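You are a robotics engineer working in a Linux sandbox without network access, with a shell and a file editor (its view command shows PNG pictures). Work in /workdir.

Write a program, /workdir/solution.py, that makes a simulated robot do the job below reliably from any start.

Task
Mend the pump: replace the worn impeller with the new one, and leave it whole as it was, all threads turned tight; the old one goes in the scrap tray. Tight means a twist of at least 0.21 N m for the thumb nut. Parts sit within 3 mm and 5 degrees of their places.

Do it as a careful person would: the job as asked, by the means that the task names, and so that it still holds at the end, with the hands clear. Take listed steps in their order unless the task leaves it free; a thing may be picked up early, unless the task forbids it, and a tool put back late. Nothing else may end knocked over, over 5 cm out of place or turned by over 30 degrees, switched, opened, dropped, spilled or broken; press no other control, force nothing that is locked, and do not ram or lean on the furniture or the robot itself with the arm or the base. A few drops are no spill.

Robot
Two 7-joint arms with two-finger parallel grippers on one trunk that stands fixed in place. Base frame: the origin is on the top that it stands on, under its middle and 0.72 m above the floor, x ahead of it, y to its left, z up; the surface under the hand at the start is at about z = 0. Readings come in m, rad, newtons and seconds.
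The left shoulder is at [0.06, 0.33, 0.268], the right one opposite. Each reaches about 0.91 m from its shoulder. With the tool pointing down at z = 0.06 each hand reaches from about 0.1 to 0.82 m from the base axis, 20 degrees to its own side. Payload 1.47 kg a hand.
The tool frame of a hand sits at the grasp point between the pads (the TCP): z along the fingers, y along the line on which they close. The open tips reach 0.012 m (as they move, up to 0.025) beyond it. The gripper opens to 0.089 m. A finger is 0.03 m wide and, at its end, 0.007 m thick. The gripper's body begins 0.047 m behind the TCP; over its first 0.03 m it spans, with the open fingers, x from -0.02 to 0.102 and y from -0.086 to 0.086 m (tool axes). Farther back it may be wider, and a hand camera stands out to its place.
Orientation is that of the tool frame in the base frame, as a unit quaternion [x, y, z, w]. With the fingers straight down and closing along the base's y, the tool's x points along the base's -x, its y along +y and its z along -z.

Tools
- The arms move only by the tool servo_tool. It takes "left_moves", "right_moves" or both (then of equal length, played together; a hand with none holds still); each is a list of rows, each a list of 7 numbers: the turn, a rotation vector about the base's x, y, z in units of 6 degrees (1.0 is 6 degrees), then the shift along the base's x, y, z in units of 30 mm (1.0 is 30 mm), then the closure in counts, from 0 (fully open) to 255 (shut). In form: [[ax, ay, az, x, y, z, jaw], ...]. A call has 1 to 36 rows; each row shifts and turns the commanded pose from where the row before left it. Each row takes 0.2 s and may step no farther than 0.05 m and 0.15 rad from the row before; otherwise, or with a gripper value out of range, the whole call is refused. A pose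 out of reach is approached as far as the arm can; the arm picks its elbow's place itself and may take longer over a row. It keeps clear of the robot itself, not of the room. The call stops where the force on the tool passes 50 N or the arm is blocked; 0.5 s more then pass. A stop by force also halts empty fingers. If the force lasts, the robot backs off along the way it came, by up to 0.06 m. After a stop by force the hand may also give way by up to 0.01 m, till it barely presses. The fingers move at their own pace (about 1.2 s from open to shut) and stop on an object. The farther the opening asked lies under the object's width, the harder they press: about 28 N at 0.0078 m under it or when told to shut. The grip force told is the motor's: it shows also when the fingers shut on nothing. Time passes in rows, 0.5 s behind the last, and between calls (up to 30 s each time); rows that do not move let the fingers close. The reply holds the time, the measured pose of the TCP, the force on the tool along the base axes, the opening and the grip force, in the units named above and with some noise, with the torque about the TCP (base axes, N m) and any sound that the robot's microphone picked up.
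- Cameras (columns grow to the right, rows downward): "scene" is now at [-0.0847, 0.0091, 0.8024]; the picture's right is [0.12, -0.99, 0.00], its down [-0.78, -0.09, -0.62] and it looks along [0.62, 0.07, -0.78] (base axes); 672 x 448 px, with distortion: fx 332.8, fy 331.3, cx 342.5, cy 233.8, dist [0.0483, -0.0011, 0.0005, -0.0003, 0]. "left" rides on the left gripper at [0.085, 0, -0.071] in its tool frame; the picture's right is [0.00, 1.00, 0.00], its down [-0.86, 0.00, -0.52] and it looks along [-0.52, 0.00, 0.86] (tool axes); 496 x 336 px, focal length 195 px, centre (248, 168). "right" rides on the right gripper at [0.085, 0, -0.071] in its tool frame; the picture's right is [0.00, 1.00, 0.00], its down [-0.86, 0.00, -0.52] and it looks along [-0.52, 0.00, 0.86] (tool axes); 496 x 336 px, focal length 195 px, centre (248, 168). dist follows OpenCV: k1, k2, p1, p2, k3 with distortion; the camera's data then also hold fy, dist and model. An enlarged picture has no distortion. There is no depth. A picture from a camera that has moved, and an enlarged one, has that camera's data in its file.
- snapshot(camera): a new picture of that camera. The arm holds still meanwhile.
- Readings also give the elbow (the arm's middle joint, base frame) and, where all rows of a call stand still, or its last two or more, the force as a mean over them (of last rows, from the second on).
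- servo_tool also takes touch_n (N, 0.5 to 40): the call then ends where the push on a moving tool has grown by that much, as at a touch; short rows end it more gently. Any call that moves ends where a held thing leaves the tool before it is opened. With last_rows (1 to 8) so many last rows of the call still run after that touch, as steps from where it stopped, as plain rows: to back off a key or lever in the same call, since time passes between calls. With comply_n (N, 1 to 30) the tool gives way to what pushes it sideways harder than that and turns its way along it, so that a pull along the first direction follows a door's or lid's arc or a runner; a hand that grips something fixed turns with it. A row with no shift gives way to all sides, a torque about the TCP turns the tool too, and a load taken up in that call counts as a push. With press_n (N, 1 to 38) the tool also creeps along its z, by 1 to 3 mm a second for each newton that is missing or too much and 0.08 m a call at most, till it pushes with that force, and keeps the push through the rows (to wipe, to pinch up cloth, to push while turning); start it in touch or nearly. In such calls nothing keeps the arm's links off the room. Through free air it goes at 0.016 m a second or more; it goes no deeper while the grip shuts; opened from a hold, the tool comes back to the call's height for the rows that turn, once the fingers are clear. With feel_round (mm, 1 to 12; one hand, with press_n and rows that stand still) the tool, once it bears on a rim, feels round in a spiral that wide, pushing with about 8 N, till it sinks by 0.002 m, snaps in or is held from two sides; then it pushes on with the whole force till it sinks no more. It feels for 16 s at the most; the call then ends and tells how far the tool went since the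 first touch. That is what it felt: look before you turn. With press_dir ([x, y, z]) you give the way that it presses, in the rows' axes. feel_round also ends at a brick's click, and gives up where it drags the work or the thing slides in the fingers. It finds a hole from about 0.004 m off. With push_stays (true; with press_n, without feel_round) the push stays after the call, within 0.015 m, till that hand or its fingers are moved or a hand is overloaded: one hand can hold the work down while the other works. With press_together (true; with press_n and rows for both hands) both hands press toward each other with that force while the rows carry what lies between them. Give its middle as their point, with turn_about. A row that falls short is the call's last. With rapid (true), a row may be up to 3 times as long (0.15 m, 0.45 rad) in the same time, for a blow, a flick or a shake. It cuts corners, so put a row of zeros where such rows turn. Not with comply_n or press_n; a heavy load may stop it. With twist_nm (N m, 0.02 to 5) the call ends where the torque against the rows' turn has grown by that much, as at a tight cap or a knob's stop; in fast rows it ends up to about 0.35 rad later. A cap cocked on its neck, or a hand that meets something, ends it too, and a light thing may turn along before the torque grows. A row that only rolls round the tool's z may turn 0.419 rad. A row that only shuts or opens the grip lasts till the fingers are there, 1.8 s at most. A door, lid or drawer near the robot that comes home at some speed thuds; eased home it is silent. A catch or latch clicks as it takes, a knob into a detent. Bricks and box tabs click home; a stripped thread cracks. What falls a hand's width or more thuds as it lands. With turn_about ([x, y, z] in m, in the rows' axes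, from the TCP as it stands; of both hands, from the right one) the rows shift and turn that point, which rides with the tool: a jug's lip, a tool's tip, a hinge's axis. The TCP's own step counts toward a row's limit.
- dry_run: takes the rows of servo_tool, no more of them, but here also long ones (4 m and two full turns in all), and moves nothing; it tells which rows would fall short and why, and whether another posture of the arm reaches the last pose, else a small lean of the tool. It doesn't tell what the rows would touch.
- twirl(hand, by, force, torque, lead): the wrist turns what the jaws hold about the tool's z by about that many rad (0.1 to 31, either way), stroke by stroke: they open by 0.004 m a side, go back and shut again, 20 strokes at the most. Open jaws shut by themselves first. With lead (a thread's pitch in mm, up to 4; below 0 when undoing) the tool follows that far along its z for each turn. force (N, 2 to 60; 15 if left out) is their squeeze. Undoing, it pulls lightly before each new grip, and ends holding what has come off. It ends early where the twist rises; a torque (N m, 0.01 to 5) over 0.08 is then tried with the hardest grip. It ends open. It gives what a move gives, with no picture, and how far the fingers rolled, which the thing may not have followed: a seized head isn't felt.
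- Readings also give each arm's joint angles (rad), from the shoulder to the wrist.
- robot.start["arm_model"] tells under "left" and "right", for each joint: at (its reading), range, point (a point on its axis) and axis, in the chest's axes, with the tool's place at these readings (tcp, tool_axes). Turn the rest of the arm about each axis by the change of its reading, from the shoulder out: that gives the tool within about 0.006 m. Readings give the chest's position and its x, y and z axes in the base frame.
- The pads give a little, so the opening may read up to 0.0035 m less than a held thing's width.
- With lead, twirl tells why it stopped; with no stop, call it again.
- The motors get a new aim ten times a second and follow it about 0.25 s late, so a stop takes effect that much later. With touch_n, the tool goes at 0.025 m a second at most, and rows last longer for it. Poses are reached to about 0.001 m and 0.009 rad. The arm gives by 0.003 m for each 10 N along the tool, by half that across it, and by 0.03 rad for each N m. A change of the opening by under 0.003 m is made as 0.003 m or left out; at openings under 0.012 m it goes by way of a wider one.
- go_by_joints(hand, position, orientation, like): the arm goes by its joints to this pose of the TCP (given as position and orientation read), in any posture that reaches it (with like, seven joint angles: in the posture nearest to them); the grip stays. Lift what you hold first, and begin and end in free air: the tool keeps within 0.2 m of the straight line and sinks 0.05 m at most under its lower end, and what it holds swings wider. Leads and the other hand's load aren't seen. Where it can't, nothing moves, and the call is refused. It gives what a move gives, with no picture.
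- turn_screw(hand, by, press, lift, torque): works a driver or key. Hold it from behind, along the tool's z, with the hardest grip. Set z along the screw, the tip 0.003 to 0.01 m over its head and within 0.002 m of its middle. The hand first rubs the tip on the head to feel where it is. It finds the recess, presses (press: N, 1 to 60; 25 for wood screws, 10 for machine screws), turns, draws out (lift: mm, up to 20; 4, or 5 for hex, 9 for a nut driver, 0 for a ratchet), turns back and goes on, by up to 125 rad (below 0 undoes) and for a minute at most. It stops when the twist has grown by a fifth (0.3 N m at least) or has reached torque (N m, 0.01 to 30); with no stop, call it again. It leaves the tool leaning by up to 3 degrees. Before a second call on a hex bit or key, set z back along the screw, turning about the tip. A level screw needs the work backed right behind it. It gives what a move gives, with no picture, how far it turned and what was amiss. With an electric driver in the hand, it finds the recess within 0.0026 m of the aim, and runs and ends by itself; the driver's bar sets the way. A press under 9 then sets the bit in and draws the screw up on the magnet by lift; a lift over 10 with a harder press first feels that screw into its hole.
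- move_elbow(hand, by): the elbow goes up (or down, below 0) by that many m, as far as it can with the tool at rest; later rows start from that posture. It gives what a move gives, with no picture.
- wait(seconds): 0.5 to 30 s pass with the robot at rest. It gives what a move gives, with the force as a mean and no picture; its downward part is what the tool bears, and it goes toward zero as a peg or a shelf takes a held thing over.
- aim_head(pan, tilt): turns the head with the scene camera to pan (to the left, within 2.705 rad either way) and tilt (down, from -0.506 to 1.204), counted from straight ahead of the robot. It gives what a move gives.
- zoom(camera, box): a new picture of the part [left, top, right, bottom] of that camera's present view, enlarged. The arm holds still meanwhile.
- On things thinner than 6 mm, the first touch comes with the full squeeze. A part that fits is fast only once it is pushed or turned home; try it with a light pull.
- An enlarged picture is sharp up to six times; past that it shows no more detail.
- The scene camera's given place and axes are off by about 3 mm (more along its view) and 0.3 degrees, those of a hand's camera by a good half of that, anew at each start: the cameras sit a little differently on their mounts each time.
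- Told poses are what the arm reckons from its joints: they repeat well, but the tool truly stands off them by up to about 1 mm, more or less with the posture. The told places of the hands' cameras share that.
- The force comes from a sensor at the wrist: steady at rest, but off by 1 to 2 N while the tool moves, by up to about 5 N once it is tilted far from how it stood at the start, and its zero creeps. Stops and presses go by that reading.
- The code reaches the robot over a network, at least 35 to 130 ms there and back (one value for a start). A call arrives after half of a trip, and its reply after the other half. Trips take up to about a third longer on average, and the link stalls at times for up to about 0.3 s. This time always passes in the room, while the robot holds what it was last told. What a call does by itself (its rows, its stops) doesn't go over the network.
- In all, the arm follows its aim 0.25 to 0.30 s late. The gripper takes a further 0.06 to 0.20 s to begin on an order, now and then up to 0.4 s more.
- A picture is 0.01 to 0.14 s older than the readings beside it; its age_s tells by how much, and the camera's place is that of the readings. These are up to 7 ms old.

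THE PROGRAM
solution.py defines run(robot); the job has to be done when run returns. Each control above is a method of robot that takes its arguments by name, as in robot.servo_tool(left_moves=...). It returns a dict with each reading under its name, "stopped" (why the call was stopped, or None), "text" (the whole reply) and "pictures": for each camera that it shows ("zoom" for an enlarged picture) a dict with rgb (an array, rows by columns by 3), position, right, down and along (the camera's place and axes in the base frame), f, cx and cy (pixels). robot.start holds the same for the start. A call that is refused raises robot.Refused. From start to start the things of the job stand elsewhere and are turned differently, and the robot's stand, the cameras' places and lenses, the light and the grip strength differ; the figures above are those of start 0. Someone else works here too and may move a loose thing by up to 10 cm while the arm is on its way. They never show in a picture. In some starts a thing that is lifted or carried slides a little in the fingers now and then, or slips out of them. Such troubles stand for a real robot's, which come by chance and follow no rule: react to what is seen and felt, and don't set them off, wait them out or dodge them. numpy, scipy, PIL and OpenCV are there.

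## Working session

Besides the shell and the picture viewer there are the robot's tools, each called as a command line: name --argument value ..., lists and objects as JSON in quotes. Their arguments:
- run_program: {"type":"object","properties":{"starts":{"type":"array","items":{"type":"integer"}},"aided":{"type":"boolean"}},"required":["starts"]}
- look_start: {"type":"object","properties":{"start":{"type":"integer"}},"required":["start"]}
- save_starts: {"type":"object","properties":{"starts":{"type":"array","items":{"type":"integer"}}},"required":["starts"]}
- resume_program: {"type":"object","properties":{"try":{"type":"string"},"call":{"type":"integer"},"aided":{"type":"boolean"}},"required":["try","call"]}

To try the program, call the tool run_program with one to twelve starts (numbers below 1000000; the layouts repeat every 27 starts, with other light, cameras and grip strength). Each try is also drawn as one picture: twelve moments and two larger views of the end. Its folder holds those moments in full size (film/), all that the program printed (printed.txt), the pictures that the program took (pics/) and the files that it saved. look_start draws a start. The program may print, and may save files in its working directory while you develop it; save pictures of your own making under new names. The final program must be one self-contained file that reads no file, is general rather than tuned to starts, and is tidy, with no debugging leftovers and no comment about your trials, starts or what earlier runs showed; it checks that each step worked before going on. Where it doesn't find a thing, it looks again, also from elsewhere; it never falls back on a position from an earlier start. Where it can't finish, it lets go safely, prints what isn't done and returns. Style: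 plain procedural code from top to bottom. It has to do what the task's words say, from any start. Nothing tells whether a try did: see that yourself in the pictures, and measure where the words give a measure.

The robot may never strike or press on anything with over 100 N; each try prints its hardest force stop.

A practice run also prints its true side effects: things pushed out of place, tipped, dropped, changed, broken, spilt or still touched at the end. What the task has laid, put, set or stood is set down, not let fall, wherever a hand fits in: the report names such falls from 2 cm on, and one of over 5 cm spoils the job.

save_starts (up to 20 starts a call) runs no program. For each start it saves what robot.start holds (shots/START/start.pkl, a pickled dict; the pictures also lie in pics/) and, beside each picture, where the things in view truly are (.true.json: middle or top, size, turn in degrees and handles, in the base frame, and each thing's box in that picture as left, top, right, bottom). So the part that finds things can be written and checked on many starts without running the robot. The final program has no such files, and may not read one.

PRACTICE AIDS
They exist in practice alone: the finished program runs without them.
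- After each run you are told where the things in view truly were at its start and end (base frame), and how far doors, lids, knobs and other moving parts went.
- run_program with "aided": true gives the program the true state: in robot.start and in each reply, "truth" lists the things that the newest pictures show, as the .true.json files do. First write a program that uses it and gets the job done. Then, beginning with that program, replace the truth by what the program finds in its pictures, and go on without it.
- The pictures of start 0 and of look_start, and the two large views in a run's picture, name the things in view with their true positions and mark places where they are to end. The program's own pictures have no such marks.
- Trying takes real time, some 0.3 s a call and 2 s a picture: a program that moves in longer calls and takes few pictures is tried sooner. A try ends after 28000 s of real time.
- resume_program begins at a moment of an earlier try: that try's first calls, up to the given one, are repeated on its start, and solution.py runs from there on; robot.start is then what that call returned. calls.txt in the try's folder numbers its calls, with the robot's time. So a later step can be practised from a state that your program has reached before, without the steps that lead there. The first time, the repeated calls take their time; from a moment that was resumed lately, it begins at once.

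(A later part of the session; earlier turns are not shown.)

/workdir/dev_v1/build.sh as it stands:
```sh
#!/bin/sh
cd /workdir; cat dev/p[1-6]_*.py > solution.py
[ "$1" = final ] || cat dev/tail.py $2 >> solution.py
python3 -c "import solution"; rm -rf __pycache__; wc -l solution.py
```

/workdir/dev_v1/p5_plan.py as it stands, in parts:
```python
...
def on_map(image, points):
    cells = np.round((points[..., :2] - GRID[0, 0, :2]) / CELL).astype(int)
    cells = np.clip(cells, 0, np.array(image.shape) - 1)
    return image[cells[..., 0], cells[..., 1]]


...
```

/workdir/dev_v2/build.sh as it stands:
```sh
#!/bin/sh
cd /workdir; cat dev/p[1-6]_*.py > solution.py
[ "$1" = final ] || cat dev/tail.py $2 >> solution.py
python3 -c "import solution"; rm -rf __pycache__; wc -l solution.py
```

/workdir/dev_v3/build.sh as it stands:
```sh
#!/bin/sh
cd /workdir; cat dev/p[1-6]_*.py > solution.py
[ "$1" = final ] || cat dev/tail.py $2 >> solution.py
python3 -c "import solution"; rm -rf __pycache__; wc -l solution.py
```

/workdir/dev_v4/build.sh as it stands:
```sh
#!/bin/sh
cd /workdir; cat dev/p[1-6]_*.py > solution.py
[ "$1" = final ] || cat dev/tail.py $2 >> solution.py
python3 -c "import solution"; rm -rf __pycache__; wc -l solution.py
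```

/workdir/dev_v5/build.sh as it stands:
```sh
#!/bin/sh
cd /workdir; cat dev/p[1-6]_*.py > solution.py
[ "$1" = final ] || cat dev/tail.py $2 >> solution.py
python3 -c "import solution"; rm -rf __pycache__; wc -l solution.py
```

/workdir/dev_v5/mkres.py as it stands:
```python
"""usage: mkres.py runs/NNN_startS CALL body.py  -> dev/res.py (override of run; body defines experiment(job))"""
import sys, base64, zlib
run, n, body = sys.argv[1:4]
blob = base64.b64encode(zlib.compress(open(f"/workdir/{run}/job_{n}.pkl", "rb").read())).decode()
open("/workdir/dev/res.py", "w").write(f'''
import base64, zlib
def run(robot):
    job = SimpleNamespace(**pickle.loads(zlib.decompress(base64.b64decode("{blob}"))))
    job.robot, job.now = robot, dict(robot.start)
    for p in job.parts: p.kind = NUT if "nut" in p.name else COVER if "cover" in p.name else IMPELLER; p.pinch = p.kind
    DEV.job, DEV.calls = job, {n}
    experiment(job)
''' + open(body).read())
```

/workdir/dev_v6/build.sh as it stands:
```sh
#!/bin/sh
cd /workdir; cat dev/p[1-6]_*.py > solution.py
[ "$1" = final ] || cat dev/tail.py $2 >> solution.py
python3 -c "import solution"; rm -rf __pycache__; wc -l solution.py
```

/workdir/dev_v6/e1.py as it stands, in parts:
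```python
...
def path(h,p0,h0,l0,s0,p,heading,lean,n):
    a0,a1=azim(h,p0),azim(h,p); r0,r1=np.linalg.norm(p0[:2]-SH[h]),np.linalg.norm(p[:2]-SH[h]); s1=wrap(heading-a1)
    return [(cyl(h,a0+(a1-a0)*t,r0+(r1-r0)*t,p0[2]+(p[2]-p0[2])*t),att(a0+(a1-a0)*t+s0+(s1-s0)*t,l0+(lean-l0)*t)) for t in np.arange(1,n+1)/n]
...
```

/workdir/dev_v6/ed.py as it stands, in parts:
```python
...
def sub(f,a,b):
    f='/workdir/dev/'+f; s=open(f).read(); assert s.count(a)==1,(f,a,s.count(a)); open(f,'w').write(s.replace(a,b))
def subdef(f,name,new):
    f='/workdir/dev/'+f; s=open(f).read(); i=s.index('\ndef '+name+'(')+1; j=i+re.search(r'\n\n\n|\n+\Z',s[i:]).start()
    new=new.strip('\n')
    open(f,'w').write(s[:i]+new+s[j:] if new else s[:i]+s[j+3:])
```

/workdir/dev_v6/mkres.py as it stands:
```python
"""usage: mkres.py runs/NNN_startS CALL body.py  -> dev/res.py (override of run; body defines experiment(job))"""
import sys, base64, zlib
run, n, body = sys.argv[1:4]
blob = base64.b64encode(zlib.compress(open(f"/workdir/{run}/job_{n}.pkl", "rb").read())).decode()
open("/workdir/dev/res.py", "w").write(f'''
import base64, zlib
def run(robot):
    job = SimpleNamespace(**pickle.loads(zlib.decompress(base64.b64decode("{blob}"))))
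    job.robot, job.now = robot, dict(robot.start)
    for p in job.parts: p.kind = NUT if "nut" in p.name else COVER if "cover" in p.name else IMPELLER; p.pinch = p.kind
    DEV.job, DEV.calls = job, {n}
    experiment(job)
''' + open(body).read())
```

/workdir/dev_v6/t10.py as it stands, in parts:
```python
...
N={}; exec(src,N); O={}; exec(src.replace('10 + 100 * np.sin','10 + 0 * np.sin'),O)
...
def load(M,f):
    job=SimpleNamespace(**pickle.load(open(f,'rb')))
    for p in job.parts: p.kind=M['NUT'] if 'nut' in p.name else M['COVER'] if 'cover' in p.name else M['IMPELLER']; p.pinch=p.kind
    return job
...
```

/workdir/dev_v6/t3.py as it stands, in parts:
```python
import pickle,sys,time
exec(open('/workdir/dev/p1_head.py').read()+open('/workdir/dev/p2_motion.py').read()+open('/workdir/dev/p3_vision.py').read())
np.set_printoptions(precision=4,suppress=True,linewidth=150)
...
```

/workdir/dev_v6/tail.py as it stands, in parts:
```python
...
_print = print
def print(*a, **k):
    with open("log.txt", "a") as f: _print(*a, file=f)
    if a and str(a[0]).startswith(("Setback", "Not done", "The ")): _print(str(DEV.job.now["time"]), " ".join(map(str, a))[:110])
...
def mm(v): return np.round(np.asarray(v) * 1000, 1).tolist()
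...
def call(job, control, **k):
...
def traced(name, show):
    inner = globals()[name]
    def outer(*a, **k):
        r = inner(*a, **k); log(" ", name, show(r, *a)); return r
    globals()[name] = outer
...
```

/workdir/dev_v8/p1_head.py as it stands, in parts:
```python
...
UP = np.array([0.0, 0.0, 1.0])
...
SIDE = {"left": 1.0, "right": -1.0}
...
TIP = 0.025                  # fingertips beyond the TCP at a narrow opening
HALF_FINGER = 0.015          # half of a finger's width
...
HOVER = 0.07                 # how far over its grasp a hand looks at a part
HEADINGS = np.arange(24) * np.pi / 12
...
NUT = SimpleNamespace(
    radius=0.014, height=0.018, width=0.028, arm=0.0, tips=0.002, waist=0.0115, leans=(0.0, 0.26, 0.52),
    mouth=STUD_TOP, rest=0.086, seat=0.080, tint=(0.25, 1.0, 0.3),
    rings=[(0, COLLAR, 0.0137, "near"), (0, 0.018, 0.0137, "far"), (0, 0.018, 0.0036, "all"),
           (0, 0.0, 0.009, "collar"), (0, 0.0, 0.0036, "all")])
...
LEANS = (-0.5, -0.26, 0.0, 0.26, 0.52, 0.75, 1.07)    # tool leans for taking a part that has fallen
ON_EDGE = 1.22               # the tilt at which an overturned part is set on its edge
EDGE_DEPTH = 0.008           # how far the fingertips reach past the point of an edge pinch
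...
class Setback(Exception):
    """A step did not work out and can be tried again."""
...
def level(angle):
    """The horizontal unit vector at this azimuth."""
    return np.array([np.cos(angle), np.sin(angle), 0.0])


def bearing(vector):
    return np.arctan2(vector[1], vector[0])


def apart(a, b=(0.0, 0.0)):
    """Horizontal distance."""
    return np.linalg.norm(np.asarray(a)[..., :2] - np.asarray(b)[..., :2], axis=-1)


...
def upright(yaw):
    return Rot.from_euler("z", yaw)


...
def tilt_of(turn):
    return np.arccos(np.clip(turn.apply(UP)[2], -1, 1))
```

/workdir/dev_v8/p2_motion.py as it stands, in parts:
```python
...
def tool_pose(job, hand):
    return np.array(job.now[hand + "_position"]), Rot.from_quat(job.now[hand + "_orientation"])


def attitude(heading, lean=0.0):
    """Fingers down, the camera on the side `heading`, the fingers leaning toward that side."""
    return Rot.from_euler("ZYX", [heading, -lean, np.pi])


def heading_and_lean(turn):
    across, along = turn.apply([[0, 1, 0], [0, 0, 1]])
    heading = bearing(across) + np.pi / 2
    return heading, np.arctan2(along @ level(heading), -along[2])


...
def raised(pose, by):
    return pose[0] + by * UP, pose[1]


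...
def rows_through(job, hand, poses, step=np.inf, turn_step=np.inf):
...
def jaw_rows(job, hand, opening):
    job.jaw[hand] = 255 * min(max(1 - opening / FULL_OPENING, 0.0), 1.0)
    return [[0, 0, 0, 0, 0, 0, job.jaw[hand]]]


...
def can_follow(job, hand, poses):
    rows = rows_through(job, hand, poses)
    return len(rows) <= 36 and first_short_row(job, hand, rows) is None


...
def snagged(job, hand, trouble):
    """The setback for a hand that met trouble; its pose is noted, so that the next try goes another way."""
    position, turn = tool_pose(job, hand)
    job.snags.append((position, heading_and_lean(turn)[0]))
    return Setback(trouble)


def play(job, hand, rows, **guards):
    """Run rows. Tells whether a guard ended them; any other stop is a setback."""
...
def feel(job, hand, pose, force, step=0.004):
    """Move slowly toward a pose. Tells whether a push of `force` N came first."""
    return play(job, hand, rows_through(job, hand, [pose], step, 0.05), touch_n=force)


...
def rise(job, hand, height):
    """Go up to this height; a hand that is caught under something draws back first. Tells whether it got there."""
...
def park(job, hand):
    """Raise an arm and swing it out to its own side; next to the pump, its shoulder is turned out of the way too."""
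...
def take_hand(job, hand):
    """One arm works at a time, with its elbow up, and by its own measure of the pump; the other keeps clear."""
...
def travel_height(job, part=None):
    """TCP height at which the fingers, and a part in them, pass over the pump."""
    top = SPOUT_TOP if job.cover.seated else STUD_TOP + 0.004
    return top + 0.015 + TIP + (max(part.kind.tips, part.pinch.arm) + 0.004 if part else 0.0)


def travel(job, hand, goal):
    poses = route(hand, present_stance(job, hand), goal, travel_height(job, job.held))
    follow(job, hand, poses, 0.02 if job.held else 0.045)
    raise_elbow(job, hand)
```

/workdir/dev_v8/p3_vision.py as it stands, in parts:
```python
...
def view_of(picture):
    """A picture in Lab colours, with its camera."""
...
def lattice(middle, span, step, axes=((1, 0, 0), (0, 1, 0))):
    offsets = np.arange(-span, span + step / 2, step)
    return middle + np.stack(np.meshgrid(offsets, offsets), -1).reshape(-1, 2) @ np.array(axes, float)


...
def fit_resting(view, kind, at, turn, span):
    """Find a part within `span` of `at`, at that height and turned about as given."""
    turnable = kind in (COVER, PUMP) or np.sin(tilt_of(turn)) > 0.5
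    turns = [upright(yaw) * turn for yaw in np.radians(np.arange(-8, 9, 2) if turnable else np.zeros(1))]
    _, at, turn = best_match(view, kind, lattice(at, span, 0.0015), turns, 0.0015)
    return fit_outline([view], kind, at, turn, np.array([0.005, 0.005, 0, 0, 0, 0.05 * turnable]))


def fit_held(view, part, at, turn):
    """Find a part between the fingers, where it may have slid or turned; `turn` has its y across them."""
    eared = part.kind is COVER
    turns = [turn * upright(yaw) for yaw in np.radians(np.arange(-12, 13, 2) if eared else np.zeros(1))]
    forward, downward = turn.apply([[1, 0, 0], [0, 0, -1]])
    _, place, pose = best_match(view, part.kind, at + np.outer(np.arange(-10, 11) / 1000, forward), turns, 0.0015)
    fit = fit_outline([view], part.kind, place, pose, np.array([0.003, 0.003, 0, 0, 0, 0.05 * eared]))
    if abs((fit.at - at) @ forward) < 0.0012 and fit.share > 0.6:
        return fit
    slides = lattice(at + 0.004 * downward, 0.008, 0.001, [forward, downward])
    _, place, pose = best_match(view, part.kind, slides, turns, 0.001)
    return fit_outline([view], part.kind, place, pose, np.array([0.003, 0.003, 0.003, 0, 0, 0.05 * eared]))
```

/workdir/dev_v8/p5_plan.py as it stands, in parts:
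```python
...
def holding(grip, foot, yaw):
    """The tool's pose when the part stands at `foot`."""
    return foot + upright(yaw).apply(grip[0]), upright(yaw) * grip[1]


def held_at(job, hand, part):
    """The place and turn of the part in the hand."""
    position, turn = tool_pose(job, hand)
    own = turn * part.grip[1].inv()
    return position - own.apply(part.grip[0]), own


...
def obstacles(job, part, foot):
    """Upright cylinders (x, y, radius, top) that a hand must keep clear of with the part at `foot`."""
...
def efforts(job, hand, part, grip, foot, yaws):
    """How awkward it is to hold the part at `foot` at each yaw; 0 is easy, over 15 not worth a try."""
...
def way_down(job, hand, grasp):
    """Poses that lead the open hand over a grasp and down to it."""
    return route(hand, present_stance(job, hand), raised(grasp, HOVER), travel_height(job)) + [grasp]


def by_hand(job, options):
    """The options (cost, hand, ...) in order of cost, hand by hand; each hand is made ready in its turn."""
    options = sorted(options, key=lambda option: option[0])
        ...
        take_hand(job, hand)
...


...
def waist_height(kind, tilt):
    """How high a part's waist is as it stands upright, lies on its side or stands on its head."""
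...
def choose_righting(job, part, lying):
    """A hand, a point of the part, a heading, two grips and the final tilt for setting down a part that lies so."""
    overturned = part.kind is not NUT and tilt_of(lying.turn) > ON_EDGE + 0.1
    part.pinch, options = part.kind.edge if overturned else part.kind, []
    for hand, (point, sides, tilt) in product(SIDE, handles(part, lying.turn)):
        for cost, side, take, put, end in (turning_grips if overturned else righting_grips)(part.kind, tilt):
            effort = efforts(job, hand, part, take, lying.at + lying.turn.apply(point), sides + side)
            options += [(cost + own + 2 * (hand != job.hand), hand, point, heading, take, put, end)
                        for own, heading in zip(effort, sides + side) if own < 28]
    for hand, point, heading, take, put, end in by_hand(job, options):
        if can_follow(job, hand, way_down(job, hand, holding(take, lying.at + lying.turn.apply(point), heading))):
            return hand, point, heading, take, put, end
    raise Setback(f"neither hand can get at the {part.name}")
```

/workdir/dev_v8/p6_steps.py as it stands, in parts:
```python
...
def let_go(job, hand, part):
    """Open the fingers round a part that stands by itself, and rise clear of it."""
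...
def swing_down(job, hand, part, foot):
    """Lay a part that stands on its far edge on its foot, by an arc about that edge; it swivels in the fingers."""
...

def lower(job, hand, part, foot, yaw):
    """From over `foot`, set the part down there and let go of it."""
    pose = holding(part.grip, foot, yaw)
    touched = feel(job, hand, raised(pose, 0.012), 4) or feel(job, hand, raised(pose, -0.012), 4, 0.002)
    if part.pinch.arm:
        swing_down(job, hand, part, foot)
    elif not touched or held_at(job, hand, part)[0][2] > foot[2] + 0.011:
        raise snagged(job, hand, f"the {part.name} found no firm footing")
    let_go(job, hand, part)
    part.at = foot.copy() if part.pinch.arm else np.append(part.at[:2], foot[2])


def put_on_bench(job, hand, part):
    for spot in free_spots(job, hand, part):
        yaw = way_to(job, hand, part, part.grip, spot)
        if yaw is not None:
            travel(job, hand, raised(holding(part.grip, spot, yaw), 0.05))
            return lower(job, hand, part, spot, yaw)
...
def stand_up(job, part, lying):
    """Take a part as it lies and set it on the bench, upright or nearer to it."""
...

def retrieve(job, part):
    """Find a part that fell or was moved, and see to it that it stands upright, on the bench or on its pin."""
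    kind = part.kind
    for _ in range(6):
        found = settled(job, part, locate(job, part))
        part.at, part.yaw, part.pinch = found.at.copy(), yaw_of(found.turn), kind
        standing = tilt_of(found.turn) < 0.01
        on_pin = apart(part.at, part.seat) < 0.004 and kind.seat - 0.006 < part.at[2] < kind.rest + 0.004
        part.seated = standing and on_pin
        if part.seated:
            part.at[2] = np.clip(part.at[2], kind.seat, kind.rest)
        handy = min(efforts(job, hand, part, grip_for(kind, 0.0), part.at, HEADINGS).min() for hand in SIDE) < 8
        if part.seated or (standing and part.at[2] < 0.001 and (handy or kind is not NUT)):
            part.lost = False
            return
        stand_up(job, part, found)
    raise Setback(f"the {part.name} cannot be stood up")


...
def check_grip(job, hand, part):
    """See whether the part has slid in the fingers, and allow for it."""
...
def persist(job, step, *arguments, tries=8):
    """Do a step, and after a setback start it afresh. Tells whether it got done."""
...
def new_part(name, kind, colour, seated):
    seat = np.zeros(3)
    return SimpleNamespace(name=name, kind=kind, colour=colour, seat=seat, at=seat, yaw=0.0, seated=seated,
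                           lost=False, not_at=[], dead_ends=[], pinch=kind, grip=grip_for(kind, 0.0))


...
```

```bash
cd /workdir; python3 - <<'E'
import sys; sys.path.insert(0,'/workdir/dev')
from ed import *
subdef('p6_steps.py','lower','''def lower(job, hand, part, foot, yaw):
    """From over `foot`, set the part down there and let go of it."""
    def aloft():
        return held_at(job, hand, part)[0][2] > foot[2] + 0.011

    pose = holding(part.grip, foot, yaw)
    touched = feel(job, hand, raised(pose, 0.012), 4) or feel(job, hand, raised(pose, -0.012), 4, 0.002)
    if aloft() and not (part.lost or part.pinch.arm):     # it may have slid down in the fingers
        with suppress(Setback):
            check_grip(job, hand, part)
    if part.pinch.arm:
        swing_down(job, hand, part, foot)
    elif aloft() or not touched:
        raise snagged(job, hand, f"the {part.name} found no firm footing")
    let_go(job, hand, part)
    part.at = foot.copy() if part.pinch.arm else np.append(part.at[:2], foot[2])
''')
sub('p3_vision.py','''    slides = lattice(at + 0.004 * downward, 0.008, 0.001, [forward, downward])
''','''    slides = lattice(at + (0.004 + 0.003 * eared) * downward, 0.008 + 0.003 * eared, 0.001, [forward, downward])
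''')
E
cat > dev/b2.py <<'E'
def experiment(job):
    for p in job.parts: p.dead_ends = []
    job.hand = "right"; job.jaw = {"left": 0.0, "right": 0.0}
    job.nuts[1].at = np.array([0.37, -0.011, 0.0])
    persist(job, refit, job.nuts[0], tries=3)
E
python3 dev/mkres.py runs/055_start704 416 dev/b2.py; dev/build.sh x dev/res.py; sed -n '/^def examine/,/^def /p' dev/p4_find.py
```

```text
1812 solution.py
def examine(job, part, around):
    """Look at a place from several sides; gives the part's place and turn if it lies there, else None."""
    views, fits = [], []
    for hand in islice(chain(*[vantages(job, hand, around) for hand in hands_for(job, around)]), 4):
        view = close_up(job, hand, around * [1, 1, 0] + 0.04 * UP, part.kind.radius + 0.07)
        for other in views:
            fit = fit_lying(job, [other, view], part, around)
            if fit and fit.share > 0.6:
                return fit
            fits += [fit] if fit and fit.share > 0.47 else []
        views.append(view)
    return max(fits, key=lambda fit: fit.share, default=None)


def stray_places(job, view, part):
```

resume_program --try "054_start704" --call 439 --aided true

```text
start 704: the program ran to its end; ended at 755 s after 81 calls; force stops 0; side effects: none; picture: runs/057_start704/film.png
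truly, at the start (base frame, m): new impeller middle [0.09, 0.17, 0.02], turned 156.0 degrees; pump cover middle [0.24, 0.05, 0.09], turned -90.0 degrees; thumb nut middle [0.24, 0.118, 0.089], turned -90.0 degrees; thumb nut middle [0.24, -0.018, 0.089], turned -90.0 degrees; worn impeller middle [0.24, 0.05, 0.072], turned -90.0 degrees; scrap top [0.297, 0.228, 0.004], turned 166.0 degrees; leaflet middle [0.553, 0.134, 0.133], turned -100.0 degrees; scrap tray middle [0.297, 0.228, 0.018], turned 166.0 degrees
truly, at the end (base frame, m): new impeller middle [0.24, 0.05, 0.072], turned 171.0 degrees; pump cover middle [0.486, -0.225, 0.018], turned -90.0 degrees; thumb nut middle [0.24, 0.118, 0.089], turned 134.0 degrees; thumb nut middle [0.37, -0.011, 0.009], turned 130.0 degrees; worn impeller middle [0.305, 0.229, 0.024], turned -95.0 degrees; scrap top [0.297, 0.228, 0.004], turned 166.0 degrees; scrap tray middle [0.297, 0.228, 0.018], turned 166.0 degrees; leaflet middle [0.553, 0.134, 0.133], turned -100.0 degrees
```

```bash
cd /workdir; sed -n '/^def view_of/,/^def project/p' dev/p3_vision.py | head -70; cat runs/054_start704/pics/511_zoom.json | cut -c1-600; cat > dev/t15.py <<'E'
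import sys; sys.path.insert(0,'/workdir/dev')
from t10 import *
import json, cv2
globals().update({k:v for k,v in N.items() if not k.startswith('__') and k!='run'})
job=load(N,'runs/055_start704/job_416.pkl')
def pic(n):
    j=json.load(open(f'runs/054_start704/pics/{n}.json')); j['rgb']=cv2.imread(f'runs/054_start704/pics/{n}.png')[...,::-1].copy(); return j
for n in ('511_zoom','537_zoom','562_zoom','595_zoom','622_zoom','650_zoom','675_zoom','702_zoom'):
    v=view_of(pic(n)); f=fit_resting(v,NUT,np.array([.315,.13,0]),upright(0),.018); print(n,f.at.round(4),round(f.share,2),'camera heading',round(bearing(v.at-f.at),2), v.at.round(3))
print(job.tray, job.pump)
E
python3 dev/t15.py
```

```text
def view_of(picture):
    """A picture in Lab colours, with its camera."""
    rgb = np.asarray(picture["rgb"])
    return SimpleNamespace(
        at=np.array(picture["position"], float),
        axes=np.array([picture["right"], picture["down"], picture["along"]], float),
        size=rgb.shape[1::-1], f=np.array([picture["f"], picture.get("fy", picture["f"])]),
        centre=np.array([picture["cx"], picture["cy"]]), dist=np.array(picture.get("dist", np.zeros(5)), float),
        lab=cv2.cvtColor(rgb.astype(np.float32) / 255, cv2.COLOR_RGB2Lab), hidden=lambda points: points[:, 2] > 9)


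def remounted(view, mount):
    """The view with its camera shifted along and turned about its own axes."""
    corrected = {"at": view.at + mount[:3] @ view.axes, "axes": Rot.from_rotvec(mount[3:]).as_matrix().T @ view.axes}
    return SimpleNamespace(**{**vars(view), **corrected})


def project(view, points):
{"position": [0.3984, 0.1625, 0.1668], "right": [0.2578, -0.9662, -0.0014], "down": [-0.8287, -0.2219, 0.5138], "along": [-0.4968, -0.1313, -0.8579], "f": 919.3, "cx": 245.6, "cy": 170.4, "age_s": 0.043}
511_zoom [0.3052 0.1377 0.    ] 0.95 camera heading 0.26 [0.398 0.162 0.167]
537_zoom [0.3047 0.1372 0.    ] 0.88 camera heading 0.52 [0.389 0.185 0.168]
562_zoom [0.3067 0.1374 0.    ] 0.98 camera heading -2.86 [0.26  0.124 0.19 ]
595_zoom [0.3045 0.1381 0.    ] 0.99 camera heading -1.83 [0.294 0.098 0.205]
622_zoom [0.3061 0.1379 0.    ] 0.97 camera heading -2.87 [0.258 0.124 0.192]
650_zoom [0.3047 0.1382 0.    ] 0.99 camera heading -1.83 [0.294 0.098 0.206]
675_zoom [0.3036 0.135  0.    ] 0.93 camera heading 0.28 [0.417 0.167 0.148]
702_zoom [0.306  0.1377 0.    ] 0.98 camera heading -2.84 [0.258 0.123 0.192]
namespace(yaw=np.float64(1.361356816555577), at=array([0.295, 0.23 , 0.004])) namespace(at=array([0.23913095, 0.04955938, 0.072     ]), yaw=np.float64(1.5652349690010363))
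```

```bash
cd /workdir; python3 - <<'E'
import sys; sys.path.insert(0,'/workdir/dev')
from ed import *
sub('p1_head.py','''ON_EDGE = 1.22 ''','''SHUT = SimpleNamespace(width=-0.012, arm=0.0)         # the pinch of fingers that are shut all the way down
ON_EDGE = 1.22 ''')
sub('p5_plan.py','''    raise Setback(f"neither hand can get at the {part.name}")
''','''    raise Setback(f"neither hand can get at the {part.name}")


def choose_drag(job, part, top):
    """A hand, its pose with the shut fingertips on the top of a nut, and the shift that leads out into the open."""
    things, paths = obstacles(job, part, top), top + np.array([np.outer(DRAG, level(way)) for way in HEADINGS])
    room = np.minimum((apart(paths[:, :, None], things) - things[:, 2]).min(-1), on_map(job.headroom, paths))
    path = paths[room.clip(max=0.04).sum(1).argmax()]
    part.pinch, options = SHUT, []
    for hand, lean in product(SIDE, NUT.leans):
        grip = -attitude(0.0, lean).apply([-HALF_FINGER * np.sign(lean), 0, TIP]), attitude(0.0, lean)
        effort = np.max([efforts(job, hand, part, grip, at, HEADINGS) for at in path], axis=0)
        options += [(cost + 5 * lean + 2 * (hand != job.hand), hand, holding(grip, top, heading))
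                    for cost, heading in zip(effort, HEADINGS) if cost < 28]
    for hand, pose in by_hand(job, options):
        if can_follow(job, hand, way_down(job, hand, pose) + [(pose[0] + path[-1] - top, pose[1])]):
            return hand, pose, path[-1] - top
    raise Setback(f"neither hand can draw out the {part.name}")
''')
sub('p1_head.py','''ON_EDGE = 1.22 ''','''DRAG = np.linspace(0.0, 0.06, 5)                      # the way that a hemmed-in nut is drawn
ON_EDGE = 1.22 ''')
sub('p6_steps.py','''def retrieve(job, part):''','''def drag_out(job, part, lying):
    """Draw a nut out of a corner that is too tight for a grip, with the shut fingertips pressed on top of it."""
    top = lying.at + lying.turn.apply(NUT.waist * UP) + waist_height(NUT, np.pi - tilt_of(lying.turn)) * UP
    hand, pose, shift = choose_drag(job, part, top)
    travel(job, hand, raised(pose, HOVER))
    play(job, hand, jaw_rows(job, hand, 0.0))
    if feel(job, hand, raised(pose, 0.006), 4) or not feel(job, hand, raised(pose, -0.008), 3, 0.002):
        raise snagged(job, hand, f"the fingertips did not get onto the {part.name}")
    position, turn = raised(tool_pose(job, hand), -0.0015)     # the arm's give makes this a push of some 5 N
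    play(job, hand, rows_through(job, hand, [(position, turn), (position + shift, turn)], 0.004), touch_n=15)
    part.at, part.not_at = part.at + shift, []
    if not rise(job, hand, travel_height(job)):
        raise Setback("the hand is caught")


def retrieve(job, part):''')
sub('p6_steps.py','''        stand_up(job, part, found)
    raise''','''        remedy = drag_out if part.hemmed else stand_up
        part.hemmed = kind is NUT and not part.hemmed and part.at[2] < 0.03     # if the one fails, the other is next
        remedy(job, part, found)
        part.hemmed = False
    raise''')
sub('p6_steps.py','''lost=False, not_at=[], dead_ends=[], pinch=kind,''','''lost=False, hemmed=False, not_at=[], dead_ends=[], pinch=kind,''')
E
cat >> dev/tail.py <<'E'
traced("choose_drag", lambda r, job, part, top: (r[0], mm(top), np.round(heading_and_lean(r[1][1]), 2).tolist(), mm(r[2])))
E
cat > dev/b2.py <<'E'
def show(job, tag):
    call(job, "snapshot", camera="scene")
    _print(tag, [(x["name"], x.get("centre"), x.get("tilt")) for x in job.now["truth"] if x["name"] in ("thumb nut", "scrap tray")])
def shove(job, hand, heading, start, ends):
    pose = (np.array([*start, 0.018 + TIP]), attitude(heading))
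    travel(job, hand, raised(pose, HOVER)); play(job, hand, jaw_rows(job, hand, 0.0))
    _print("down", feel(job, hand, raised(pose, 0.006), 4), feel(job, hand, raised(pose, -0.008), 3, 0.002), mm(tool_pose(job, hand)[0]))
    p, t = raised(tool_pose(job, hand), -0.0015)
    _print("drag", play(job, hand, rows_through(job, hand, [(p, t)] + [(np.array([*e, p[2]]), t) for e in ends], 0.004), touch_n=15), mm(tool_pose(job, hand)[0]), job.now[hand + "_contact_force"])
    rise(job, hand, 0.2)
def experiment(job):
    for p in job.parts: p.dead_ends = []; p.hemmed = False
    job.jaw = {"left": 0.0, "right": 0.0}
    show(job, "before")
    shove(job, job.hand, 0.26, job.nuts[0].at[:2], [(0.364, 0.120), (0.306, 0.1370)])
    park(job, job.hand); show(job, "wedged")
    persist(job, refit, job.nuts[0], tries=5)
E
python3 dev/mkres.py runs/055_start704 416 dev/b2.py; dev/build.sh x dev/res.py; awk 'length>120{print FILENAME": "FNR}' dev/p[1-6]_*.py
```

```text
1862 solution.py
```

resume_program --try "055_start704" --call 416 --aided true

```text
start 704: the program ran to its end; ended at 869 s after 160 calls; force stops 0; side effects: none; picture: runs/058_start704/film.png
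truly, at the start (base frame, m): new impeller middle [0.09, 0.17, 0.02], turned 156.0 degrees; pump cover middle [0.24, 0.05, 0.09], turned -90.0 degrees; thumb nut middle [0.24, 0.118, 0.089], turned -90.0 degrees; thumb nut middle [0.24, -0.018, 0.089], turned -90.0 degrees; worn impeller middle [0.24, 0.05, 0.072], turned -90.0 degrees; scrap top [0.297, 0.228, 0.004], turned 166.0 degrees; leaflet middle [0.553, 0.134, 0.133], turned -100.0 degrees; scrap tray middle [0.297, 0.228, 0.018], turned 166.0 degrees
truly, at the end (base frame, m): new impeller middle [0.24, 0.05, 0.072], turned 159.0 degrees; pump cover middle [0.24, 0.05, 0.09], turned -90.0 degrees; thumb nut middle [0.24, 0.118, 0.089], turned 140.0 degrees; thumb nut middle [0.369, 0.005, 0.009], turned 143.0 degrees; worn impeller middle [0.293, 0.236, 0.024], turned -90.0 degrees; scrap top [0.294, 0.234, 0.004], turned 166.0 degrees; scrap tray middle [0.294, 0.234, 0.018], turned 166.0 degrees; leaflet middle [0.553, 0.134, 0.133], turned -100.0 degrees
before [('thumb nut', [0.386, 0.08, 0.009], 0), ('thumb nut', [0.369, 0.005, 0.009], 0), ('scrap tray', [0.297, 0.228, 0.018], 0)]
down False True [385.0, 80.0, 42.1]
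drag False [307.4, 136.8, 42.3] [1.4, -0.8, 3.9]
wedged [('thumb nut', [0.307, 0.137, 0.009], 0), ('thumb nut', [0.369, 0.005, 0.009], 0)]
646.3 Setback: the fingers met something on the way to the thumb nut
```

```bash
cd /workdir; grep -v "dry:" runs/058_start704/log.txt | cut -c1-210 | head -50
```

```text
[ 570.1 #421]    stop {'touch_n': 3}  [385.0, 80.0, 42.1] [0.0, -0.4, 0.9] 0.01 0.0 
[ 593.4 #429] == refit thumb nut dry runs 2
[ 594.7 #430]    elbow right [-72.9, -269.1, 528.0] -> [6.9, -266.0, 554.0] 1.3s None
[ 594.7 #432]   choose_grasp ('thumb nut', ('right', [1.05, 0.0]))
[ 605.9 #437]   look thumb nut v001 at [376.3, 65.8, 0.0] moved [-9.0, -14.6] share 0.03 err [7.3, 60.8, 0.0] true tilt 0 yaw 143.0
[ 607.2 #438]    elbow right [198.0, -249.9, 519.0] -> [170.9, -229.9, 525.2] 1.3s None
[ 612.4 #441]   snapshot right v002
[ 623.2 #449]   lying thumb nut ['v003', 'v004'] cpu 8 ([307.2, 137.6, -0.0], 'tilt 0 share 0.98', 'err [0.1, 0.6, -0.0] true tilt 0 yaw 149.0')
[ 632.4 #451]   choose_righting ('right', 'heading 7.33 leans -0.26 -0.26 end 0.00')
[ 638.5 #455]   look thumb nut v005 at [307.4, 137.4, -0.0] moved [0.3, -0.2] share 0.70 err [0.4, 0.4, 0.0] true tilt 0 yaw 149.0
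[ 646.3 #461]    stop {'touch_n': 6}  [308.8, 139.8, 62.3] [0.3, -0.8, 1.0] 0.01 0.0397 
Setback: the fingers met something on the way to the thumb nut
[ 646.3 #461]    true new impeller [0.24, 0.05, 0.072] tilt 0 [0.052, 0.092]
[ 646.3 #461]    true pump cover [0.24, 0.05, 0.09] tilt 0 [0.072, 0.108]
[ 646.3 #461]    true thumb nut [0.307, 0.137, 0.009] tilt 0 [0.0, 0.018]
[ 646.3 #461]    true thumb nut [0.369, 0.005, 0.009] tilt 0 [0.0, 0.018]
[ 646.3 #461]    true worn impeller [0.293, 0.236, 0.024] tilt 0 [0.004, 0.044]
[ 658.3 #468]   snapshot right v006
[ 668.7 #476]   lying thumb nut ['v007', 'v008'] cpu 8 ([307.0, 137.6, 0.4], 'tilt 0 share 0.98', 'err [-0.0, 0.6, 0.4] true tilt 0 yaw 149.0')
[ 677.9 #478]   choose_drag ('right', [307.0, 137.6, 18.0], [3.93, 0.26], [52.0, -30.0, 0.0])
[ 681.6 #480]    elbow right [193.8, -194.0, 497.0] -> [164.0, -179.1, 503.0] 1.1s None
[ 689.0 #483]    stop {'touch_n': 3}  [301.4, 132.7, 45.7] [0.1, 0.0, 0.4] 0.01 0.0 
[ 708.5 #490]   snapshot right v009
[ 718.9 #498]   lying thumb nut ['v010', 'v011'] cpu 9 ([358.5, 108.1, -0.2], 'tilt 0 share 1.00', 'err [-0.6, 0.1, -0.2] true tilt 0 yaw 149.0')
[ 718.9 #500]   choose_grasp ('thumb nut', ('right', [1.31, -0.0]))
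[ 732.3 #503]   look thumb nut v012 at [358.8, 107.6, 0.0] moved [0.4, -0.5] share 1.00 err [-0.2, -0.4, 0.0] true tilt 0 yaw 149.0
[ 753.6 #517]   held thumb nut v013 slid [-0.3, -0.8, -0.0] [0. 0.] share 1.00 err [-0.2, -0.4, -0.1] true tilt 0 yaw 149.0
[ 758.4 #521]    stop {'touch_n': 4}  [239.6, 117.8, 113.1] [-0.1, -0.1, 0.0] 0.02 0.0267 
[ 758.4 #521]   push_on ('thumb nut', 'off seat', [-0.4, -0.4, 5.7], [-0.1, -0.1, 0.0])
[ 828.6 #560]    stop {'twist_nm': 0.15}  [239.0, 118.0, 109.8] [-2.6, -2.1, 1.8] -0.02 0.0267 
[ 846.4 #565] twirl 0.32 fingers rolled: 0.471 | strokes: 2 | stopped: the twist at the wrist rose to the torque asked for
[ 864.1 #571] twirl 0.32 fingers rolled: 0.017 | strokes: 2 | stopped: the twist at the wrist rose to the torque asked for
[ 868.6 #576]   seated? v014 [239.9, 117.9, 80.1] share 1.00
```

```bash
cd /workdir; python3 - <<'E'
s=open('dev/b2.py').read()
s=s.replace('''def shove(job, hand, heading, start, ends):
    pose = (np.array([*start, 0.018 + TIP]), attitude(heading))''','''def shove(job, hand, heading, start, ends, lean=0.0):
    pose = holding((-attitude(0.0, lean).apply([-HALF_FINGER * np.sign(lean), 0, TIP]), attitude(0.0, lean)), np.array([*start, 0.018]), heading)
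    ends = [np.array(e) + pose[0][:2] - start for e in ends]''')
s=s.replace('''shove(job, job.hand, 0.26, job.nuts[0].at[:2], [(0.364, 0.120), (0.306, 0.1370)])''','''take_hand(job, "right"); shove(job, "right", 3.0, job.nuts[0].at[:2], [(0.316, 0.079)], 0.52)''').replace("tries=5","tries=6")
open('dev/b3.py','w').write(s)
E
python3 dev/mkres.py runs/055_start704 416 dev/b3.py; dev/build.sh x dev/res.py
```

```text
1863 solution.py
```

resume_program --try "055_start704" --call 416 --aided true

```text
start 704: the program ran to its end; ended at 924 s after 194 calls; force stops 0; side effects: none; picture: runs/059_start704/film.png
truly, at the start (base frame, m): new impeller middle [0.09, 0.17, 0.02], turned 156.0 degrees; pump cover middle [0.24, 0.05, 0.09], turned -90.0 degrees; thumb nut middle [0.24, 0.118, 0.089], turned -90.0 degrees; thumb nut middle [0.24, -0.018, 0.089], turned -90.0 degrees; worn impeller middle [0.24, 0.05, 0.072], turned -90.0 degrees; scrap top [0.297, 0.228, 0.004], turned 166.0 degrees; leaflet middle [0.553, 0.134, 0.133], turned -100.0 degrees; scrap tray middle [0.297, 0.228, 0.018], turned 166.0 degrees
truly, at the end (base frame, m): new impeller middle [0.24, 0.05, 0.072], turned 159.0 degrees; pump cover middle [0.24, 0.05, 0.09], turned -90.0 degrees; thumb nut middle [0.24, 0.118, 0.089], turned 102.0 degrees; thumb nut middle [0.369, 0.005, 0.009], turned 143.0 degrees; worn impeller middle [0.296, 0.231, 0.024], turned -90.0 degrees; scrap top [0.297, 0.228, 0.004], turned 166.0 degrees; scrap tray middle [0.297, 0.228, 0.018], turned 166.0 degrees; leaflet middle [0.553, 0.134, 0.133], turned -100.0 degrees
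before [('thumb nut', [0.386, 0.08, 0.009], 0), ('thumb nut', [0.369, 0.005, 0.009], 0), ('scrap tray', [0.297, 0.228, 0.018], 0)]
down False True [385.0, 81.0, 46.9]
drag False [315.0, 79.1, 45.2] [0.3, 0.2, 0.1]
wedged [('thumb nut', [0.343, 0.081, 0.012], 41), ('thumb nut', [0.369, 0.005, 0.009], 0)]
```

```bash
cd /workdir; grep -v "dry:\|   true \|elbow" runs/059_start704/log.txt | cut -c1-200 | head -50
```

```text
[ 587.1 #426]    stop {'touch_n': 3}  [385.0, 81.0, 46.9] [-0.3, -0.2, 0.6] 0.01 0.0 
[ 612.7 #436] == refit thumb nut dry runs 3
[ 614.1 #439]   choose_grasp ('thumb nut', ('right', [1.05, 0.0]))
[ 625.6 #444]   look thumb nut v001 at [368.2, 99.2, 0.0] moved [-17.1, 18.8] share 0.08 err [25.2, 18.2, -3.0] true tilt 41 yaw 147.0
[ 631.9 #448]   snapshot right v002
[ 643.1 #457]   lying thumb nut ['v003', 'v004'] cpu 8 ([348.8, 79.7, 3.9], 'tilt 40 share 0.87', 'err [0.2, 0.0, -1.3] true tilt 41 yaw 147.0')
[ 651.7 #459]   choose_righting ('right', 'heading 2.92 leans 0.37 1.07 end 0.00')
[ 656.0 #463]   look thumb nut v005 at [349.8, 79.6, 3.9] moved [1.0, -0.2] share 1.00 err [1.2, 0.1, -1.3] true tilt 41 yaw 147.0
[ 685.0 #478]    stop {'touch_n': 4}  [355.6, -102.4, 25.7] [-0.2, 0.0, 0.8] -0.04 0.0267 
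[ 688.4 #480]   let_go ('thumb nut', [355.6, -85.4, 0.5])
[ 695.6 #483]   snapshot right v006
[ 708.9 #493]   lying thumb nut ['v007', 'v008'] cpu 8 ([356.7, -84.4, 4.3], 'tilt 39 share 0.96', 'err [0.4, 0.2, -0.6] true tilt 40 yaw 80.0')
[ 708.9 #494]   choose_righting ('right', 'heading 1.45 leans 0.07 0.75 end 0.00')
[ 720.9 #497]   look thumb nut v009 at [358.0, -85.4, 4.3] moved [1.2, -1.0] share 0.97 err [1.1, -0.8, -0.6] true tilt 40 yaw 80.0
[ 752.0 #516]    stop {'touch_n': 4}  [310.4, -116.7, 28.9] [0.1, -0.2, 0.3] -0.02 0.0275 
[ 755.4 #518]   let_go ('thumb nut', [309.4, -115.0, -0.8])
[ 763.4 #522]   snapshot right v010
[ 775.1 #531]   lying thumb nut ['v011', 'v012'] cpu 8 ([308.9, -114.9, 0.2], 'tilt 1 share 1.00', 'err [-0.1, 0.2, 0.2] true tilt 0 yaw 110.0')
[ 775.1 #533]   choose_grasp ('thumb nut', ('right', [1.05, 0.0]))
[ 787.7 #536]   look thumb nut v013 at [309.1, -115.6, 0.0] moved [0.2, -0.8] share 1.00 err [0.1, -0.6, 0.0] true tilt 0 yaw 110.0
[ 811.6 #552]   held thumb nut v014 slid [0.3, -1.0, 0.0] [0. 0.] share 1.00 err [0.3, -0.5, -0.3] true tilt 0 yaw 110.0
[ 815.0 #554]    stop {'touch_n': 4}  [239.2, 118.0, 112.9] [-0.1, -0.1, 0.1] 0.03 0.0273 
[ 815.0 #554]   push_on ('thumb nut', 'off seat', [-0.4, -0.1, 5.9], [-0.1, -0.1, 0.1])
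[ 883.6 #593]    stop {'twist_nm': 0.15}  [240.2, 118.6, 111.1] [-1.2, 1.8, 0.1] -0.15 0.0273 
[ 900.5 #598] twirl 0.32 fingers rolled: 0.017 | strokes: 2 | stopped: the twist at the wrist rose to the torque asked for
[ 918.3 #604] twirl 0.32 fingers rolled: 0.017 | strokes: 2 | stopped: the twist at the wrist rose to the torque asked for
[ 924.2 #610]   seated? v015 [240.0, 117.8, 80.3] share 1.00
```

```bash
cd /workdir; python3 - <<'E'
s=open('dev/b3.py').read()
s=s.replace('''shove(job, "right", 3.0, job.nuts[0].at[:2], [(0.316, 0.079)], 0.52)''','''shove(job, "right", 0.26, job.nuts[0].at[:2], [(0.348, 0.079)])
    pose = (np.array([0.383, 0.079, 0.003 + TIP]), attitude(0.0)); travel(job, "right", raised(pose, HOVER))
    _print(feel(job, "right", pose, 5), feel(job, "right", (pose[0] - [0.038, 0, 0], pose[1]), 5), mm(tool_pose(job, "right")[0]))
    feel(job, "right", pose, 5); rise(job, "right", 0.2)''')
open('dev/b3.py','w').write(s)
E
python3 dev/mkres.py runs/055_start704 416 dev/b3.py; dev/build.sh x dev/res.py
```

```text
1866 solution.py
```

resume_program --try "055_start704" --call 416 --aided true

```text
start 704: the program ran to its end; ended at 872 s after 156 calls; force stops 0; side effects: none; picture: runs/060_start704/film.png
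truly, at the start (base frame, m): new impeller middle [0.09, 0.17, 0.02], turned 156.0 degrees; pump cover middle [0.24, 0.05, 0.09], turned -90.0 degrees; thumb nut middle [0.24, 0.118, 0.089], turned -90.0 degrees; thumb nut middle [0.24, -0.018, 0.089], turned -90.0 degrees; worn impeller middle [0.24, 0.05, 0.072], turned -90.0 degrees; scrap top [0.297, 0.228, 0.004], turned 166.0 degrees; leaflet middle [0.553, 0.134, 0.133], turned -100.0 degrees; scrap tray middle [0.297, 0.228, 0.018], turned 166.0 degrees
truly, at the end (base frame, m): new impeller middle [0.24, 0.05, 0.072], turned 159.0 degrees; pump cover middle [0.24, 0.05, 0.09], turned -90.0 degrees; thumb nut middle [0.24, 0.118, 0.089], turned 69.0 degrees; thumb nut middle [0.369, 0.005, 0.009], turned 143.0 degrees; worn impeller middle [0.296, 0.231, 0.024], turned -90.0 degrees; scrap top [0.297, 0.228, 0.004], turned 166.0 degrees; scrap tray middle [0.297, 0.228, 0.018], turned 166.0 degrees; leaflet middle [0.553, 0.134, 0.133], turned -100.0 degrees
before [('thumb nut', [0.386, 0.08, 0.009], 0), ('thumb nut', [0.369, 0.005, 0.009], 0), ('scrap tray', [0.297, 0.228, 0.018], 0)]
down False True [385.0, 80.3, 42.8]
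drag False [349.2, 79.3, 42.7] [1.2, -0.4, 2.9]
False False [344.6, 79.3, 27.7]
wedged [('thumb nut', [0.316, 0.079, 0.009], 0), ('thumb nut', [0.369, 0.005, 0.009], 0)]
```

```bash
cd /workdir; grep -v "dry:\|   true \|elbow" runs/060_start704/log.txt | cut -c1-200 | head -50
```

```text
[ 588.0 #427]    stop {'touch_n': 3}  [385.0, 80.3, 42.8] [-0.4, -0.4, 0.0] 0.01 0.0 
[ 630.2 #442] == refit thumb nut dry runs 4
[ 632.0 #445]   choose_grasp ('thumb nut', ('right', [1.05, 0.0]))
[ 643.5 #450]   look thumb nut v001 at [375.5, 80.1, 0.0] moved [-9.8, -0.3] share 0.06 err [59.5, 1.1, 0.0] true tilt 0 yaw 144.0
[ 650.6 #454]   snapshot right v002
[ 661.2 #462]   lying thumb nut ['v003', 'v004'] cpu 9 ([315.5, 79.7, -0.3], 'tilt 0 share 0.87', 'err [-0.4, 0.7, -0.3] true tilt 0 yaw 144.0')
[ 670.7 #464]   choose_righting ('right', 'heading 7.07 leans -0.26 -0.26 end 0.00')
[ 676.0 #467]   look thumb nut v005 at [316.0, 79.4, 0.0] moved [0.4, -0.3] share 1.00 err [0.0, 0.4, 0.0] true tilt 0 yaw 144.0
[ 704.8 #482]    stop {'touch_n': 4}  [314.8, -116.6, 29.9] [0.1, -0.4, 0.3] 0.0 0.0275 
[ 708.1 #484]   let_go ('thumb nut', [310.0, -115.3, -0.1])
[ 712.1 #487]   snapshot right v006
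[ 722.5 #495]   lying thumb nut ['v007', 'v008'] cpu 8 ([310.3, -115.6, -0.6], 'tilt 1 share 0.97', 'err [0.2, 0.6, -0.6] true tilt 0 yaw 84.0')
[ 722.5 #497]   choose_grasp ('thumb nut', ('right', [1.05, 0.0]))
[ 735.7 #500]   look thumb nut v009 at [310.1, -116.0, 0.0] moved [0.0, -0.6] share 1.00 err [0.1, -0.0, 0.0] true tilt 0 yaw 84.0
[ 757.5 #513]   held thumb nut v010 slid [0.1, -1.1, -0.0] [0. 0.] share 0.99 err [-0.0, -0.0, -0.1] true tilt 0 yaw 84.0
[ 762.3 #517]    stop {'touch_n': 4}  [239.5, 118.1, 113.1] [-0.1, 0.0, 0.0] 0.01 0.0275 
[ 762.3 #517]   push_on ('thumb nut', 'off seat', [-0.1, 0.0, 6.4], [-0.1, 0.0, 0.0])
[ 831.7 #556]    stop {'twist_nm': 0.15}  [240.0, 118.5, 110.8] [-1.0, 0.2, 0.8] -0.01 0.0273 
[ 847.9 #561] twirl 0.32 fingers rolled: 0.175 | strokes: 2 | stopped: the twist at the wrist rose to the torque asked for
[ 866.4 #567] twirl 0.32 fingers rolled: 0.297 | strokes: 2 | stopped: the twist at the wrist rose to the torque asked for
[ 871.4 #572]   seated? v011 [239.8, 117.9, 80.2] share 1.00
```

```bash
cd /workdir; mkdir -p dev_v9; cp dev/p[1-6]_*.py dev_v9/; dev/build.sh
```

```text
1837 solution.py
```

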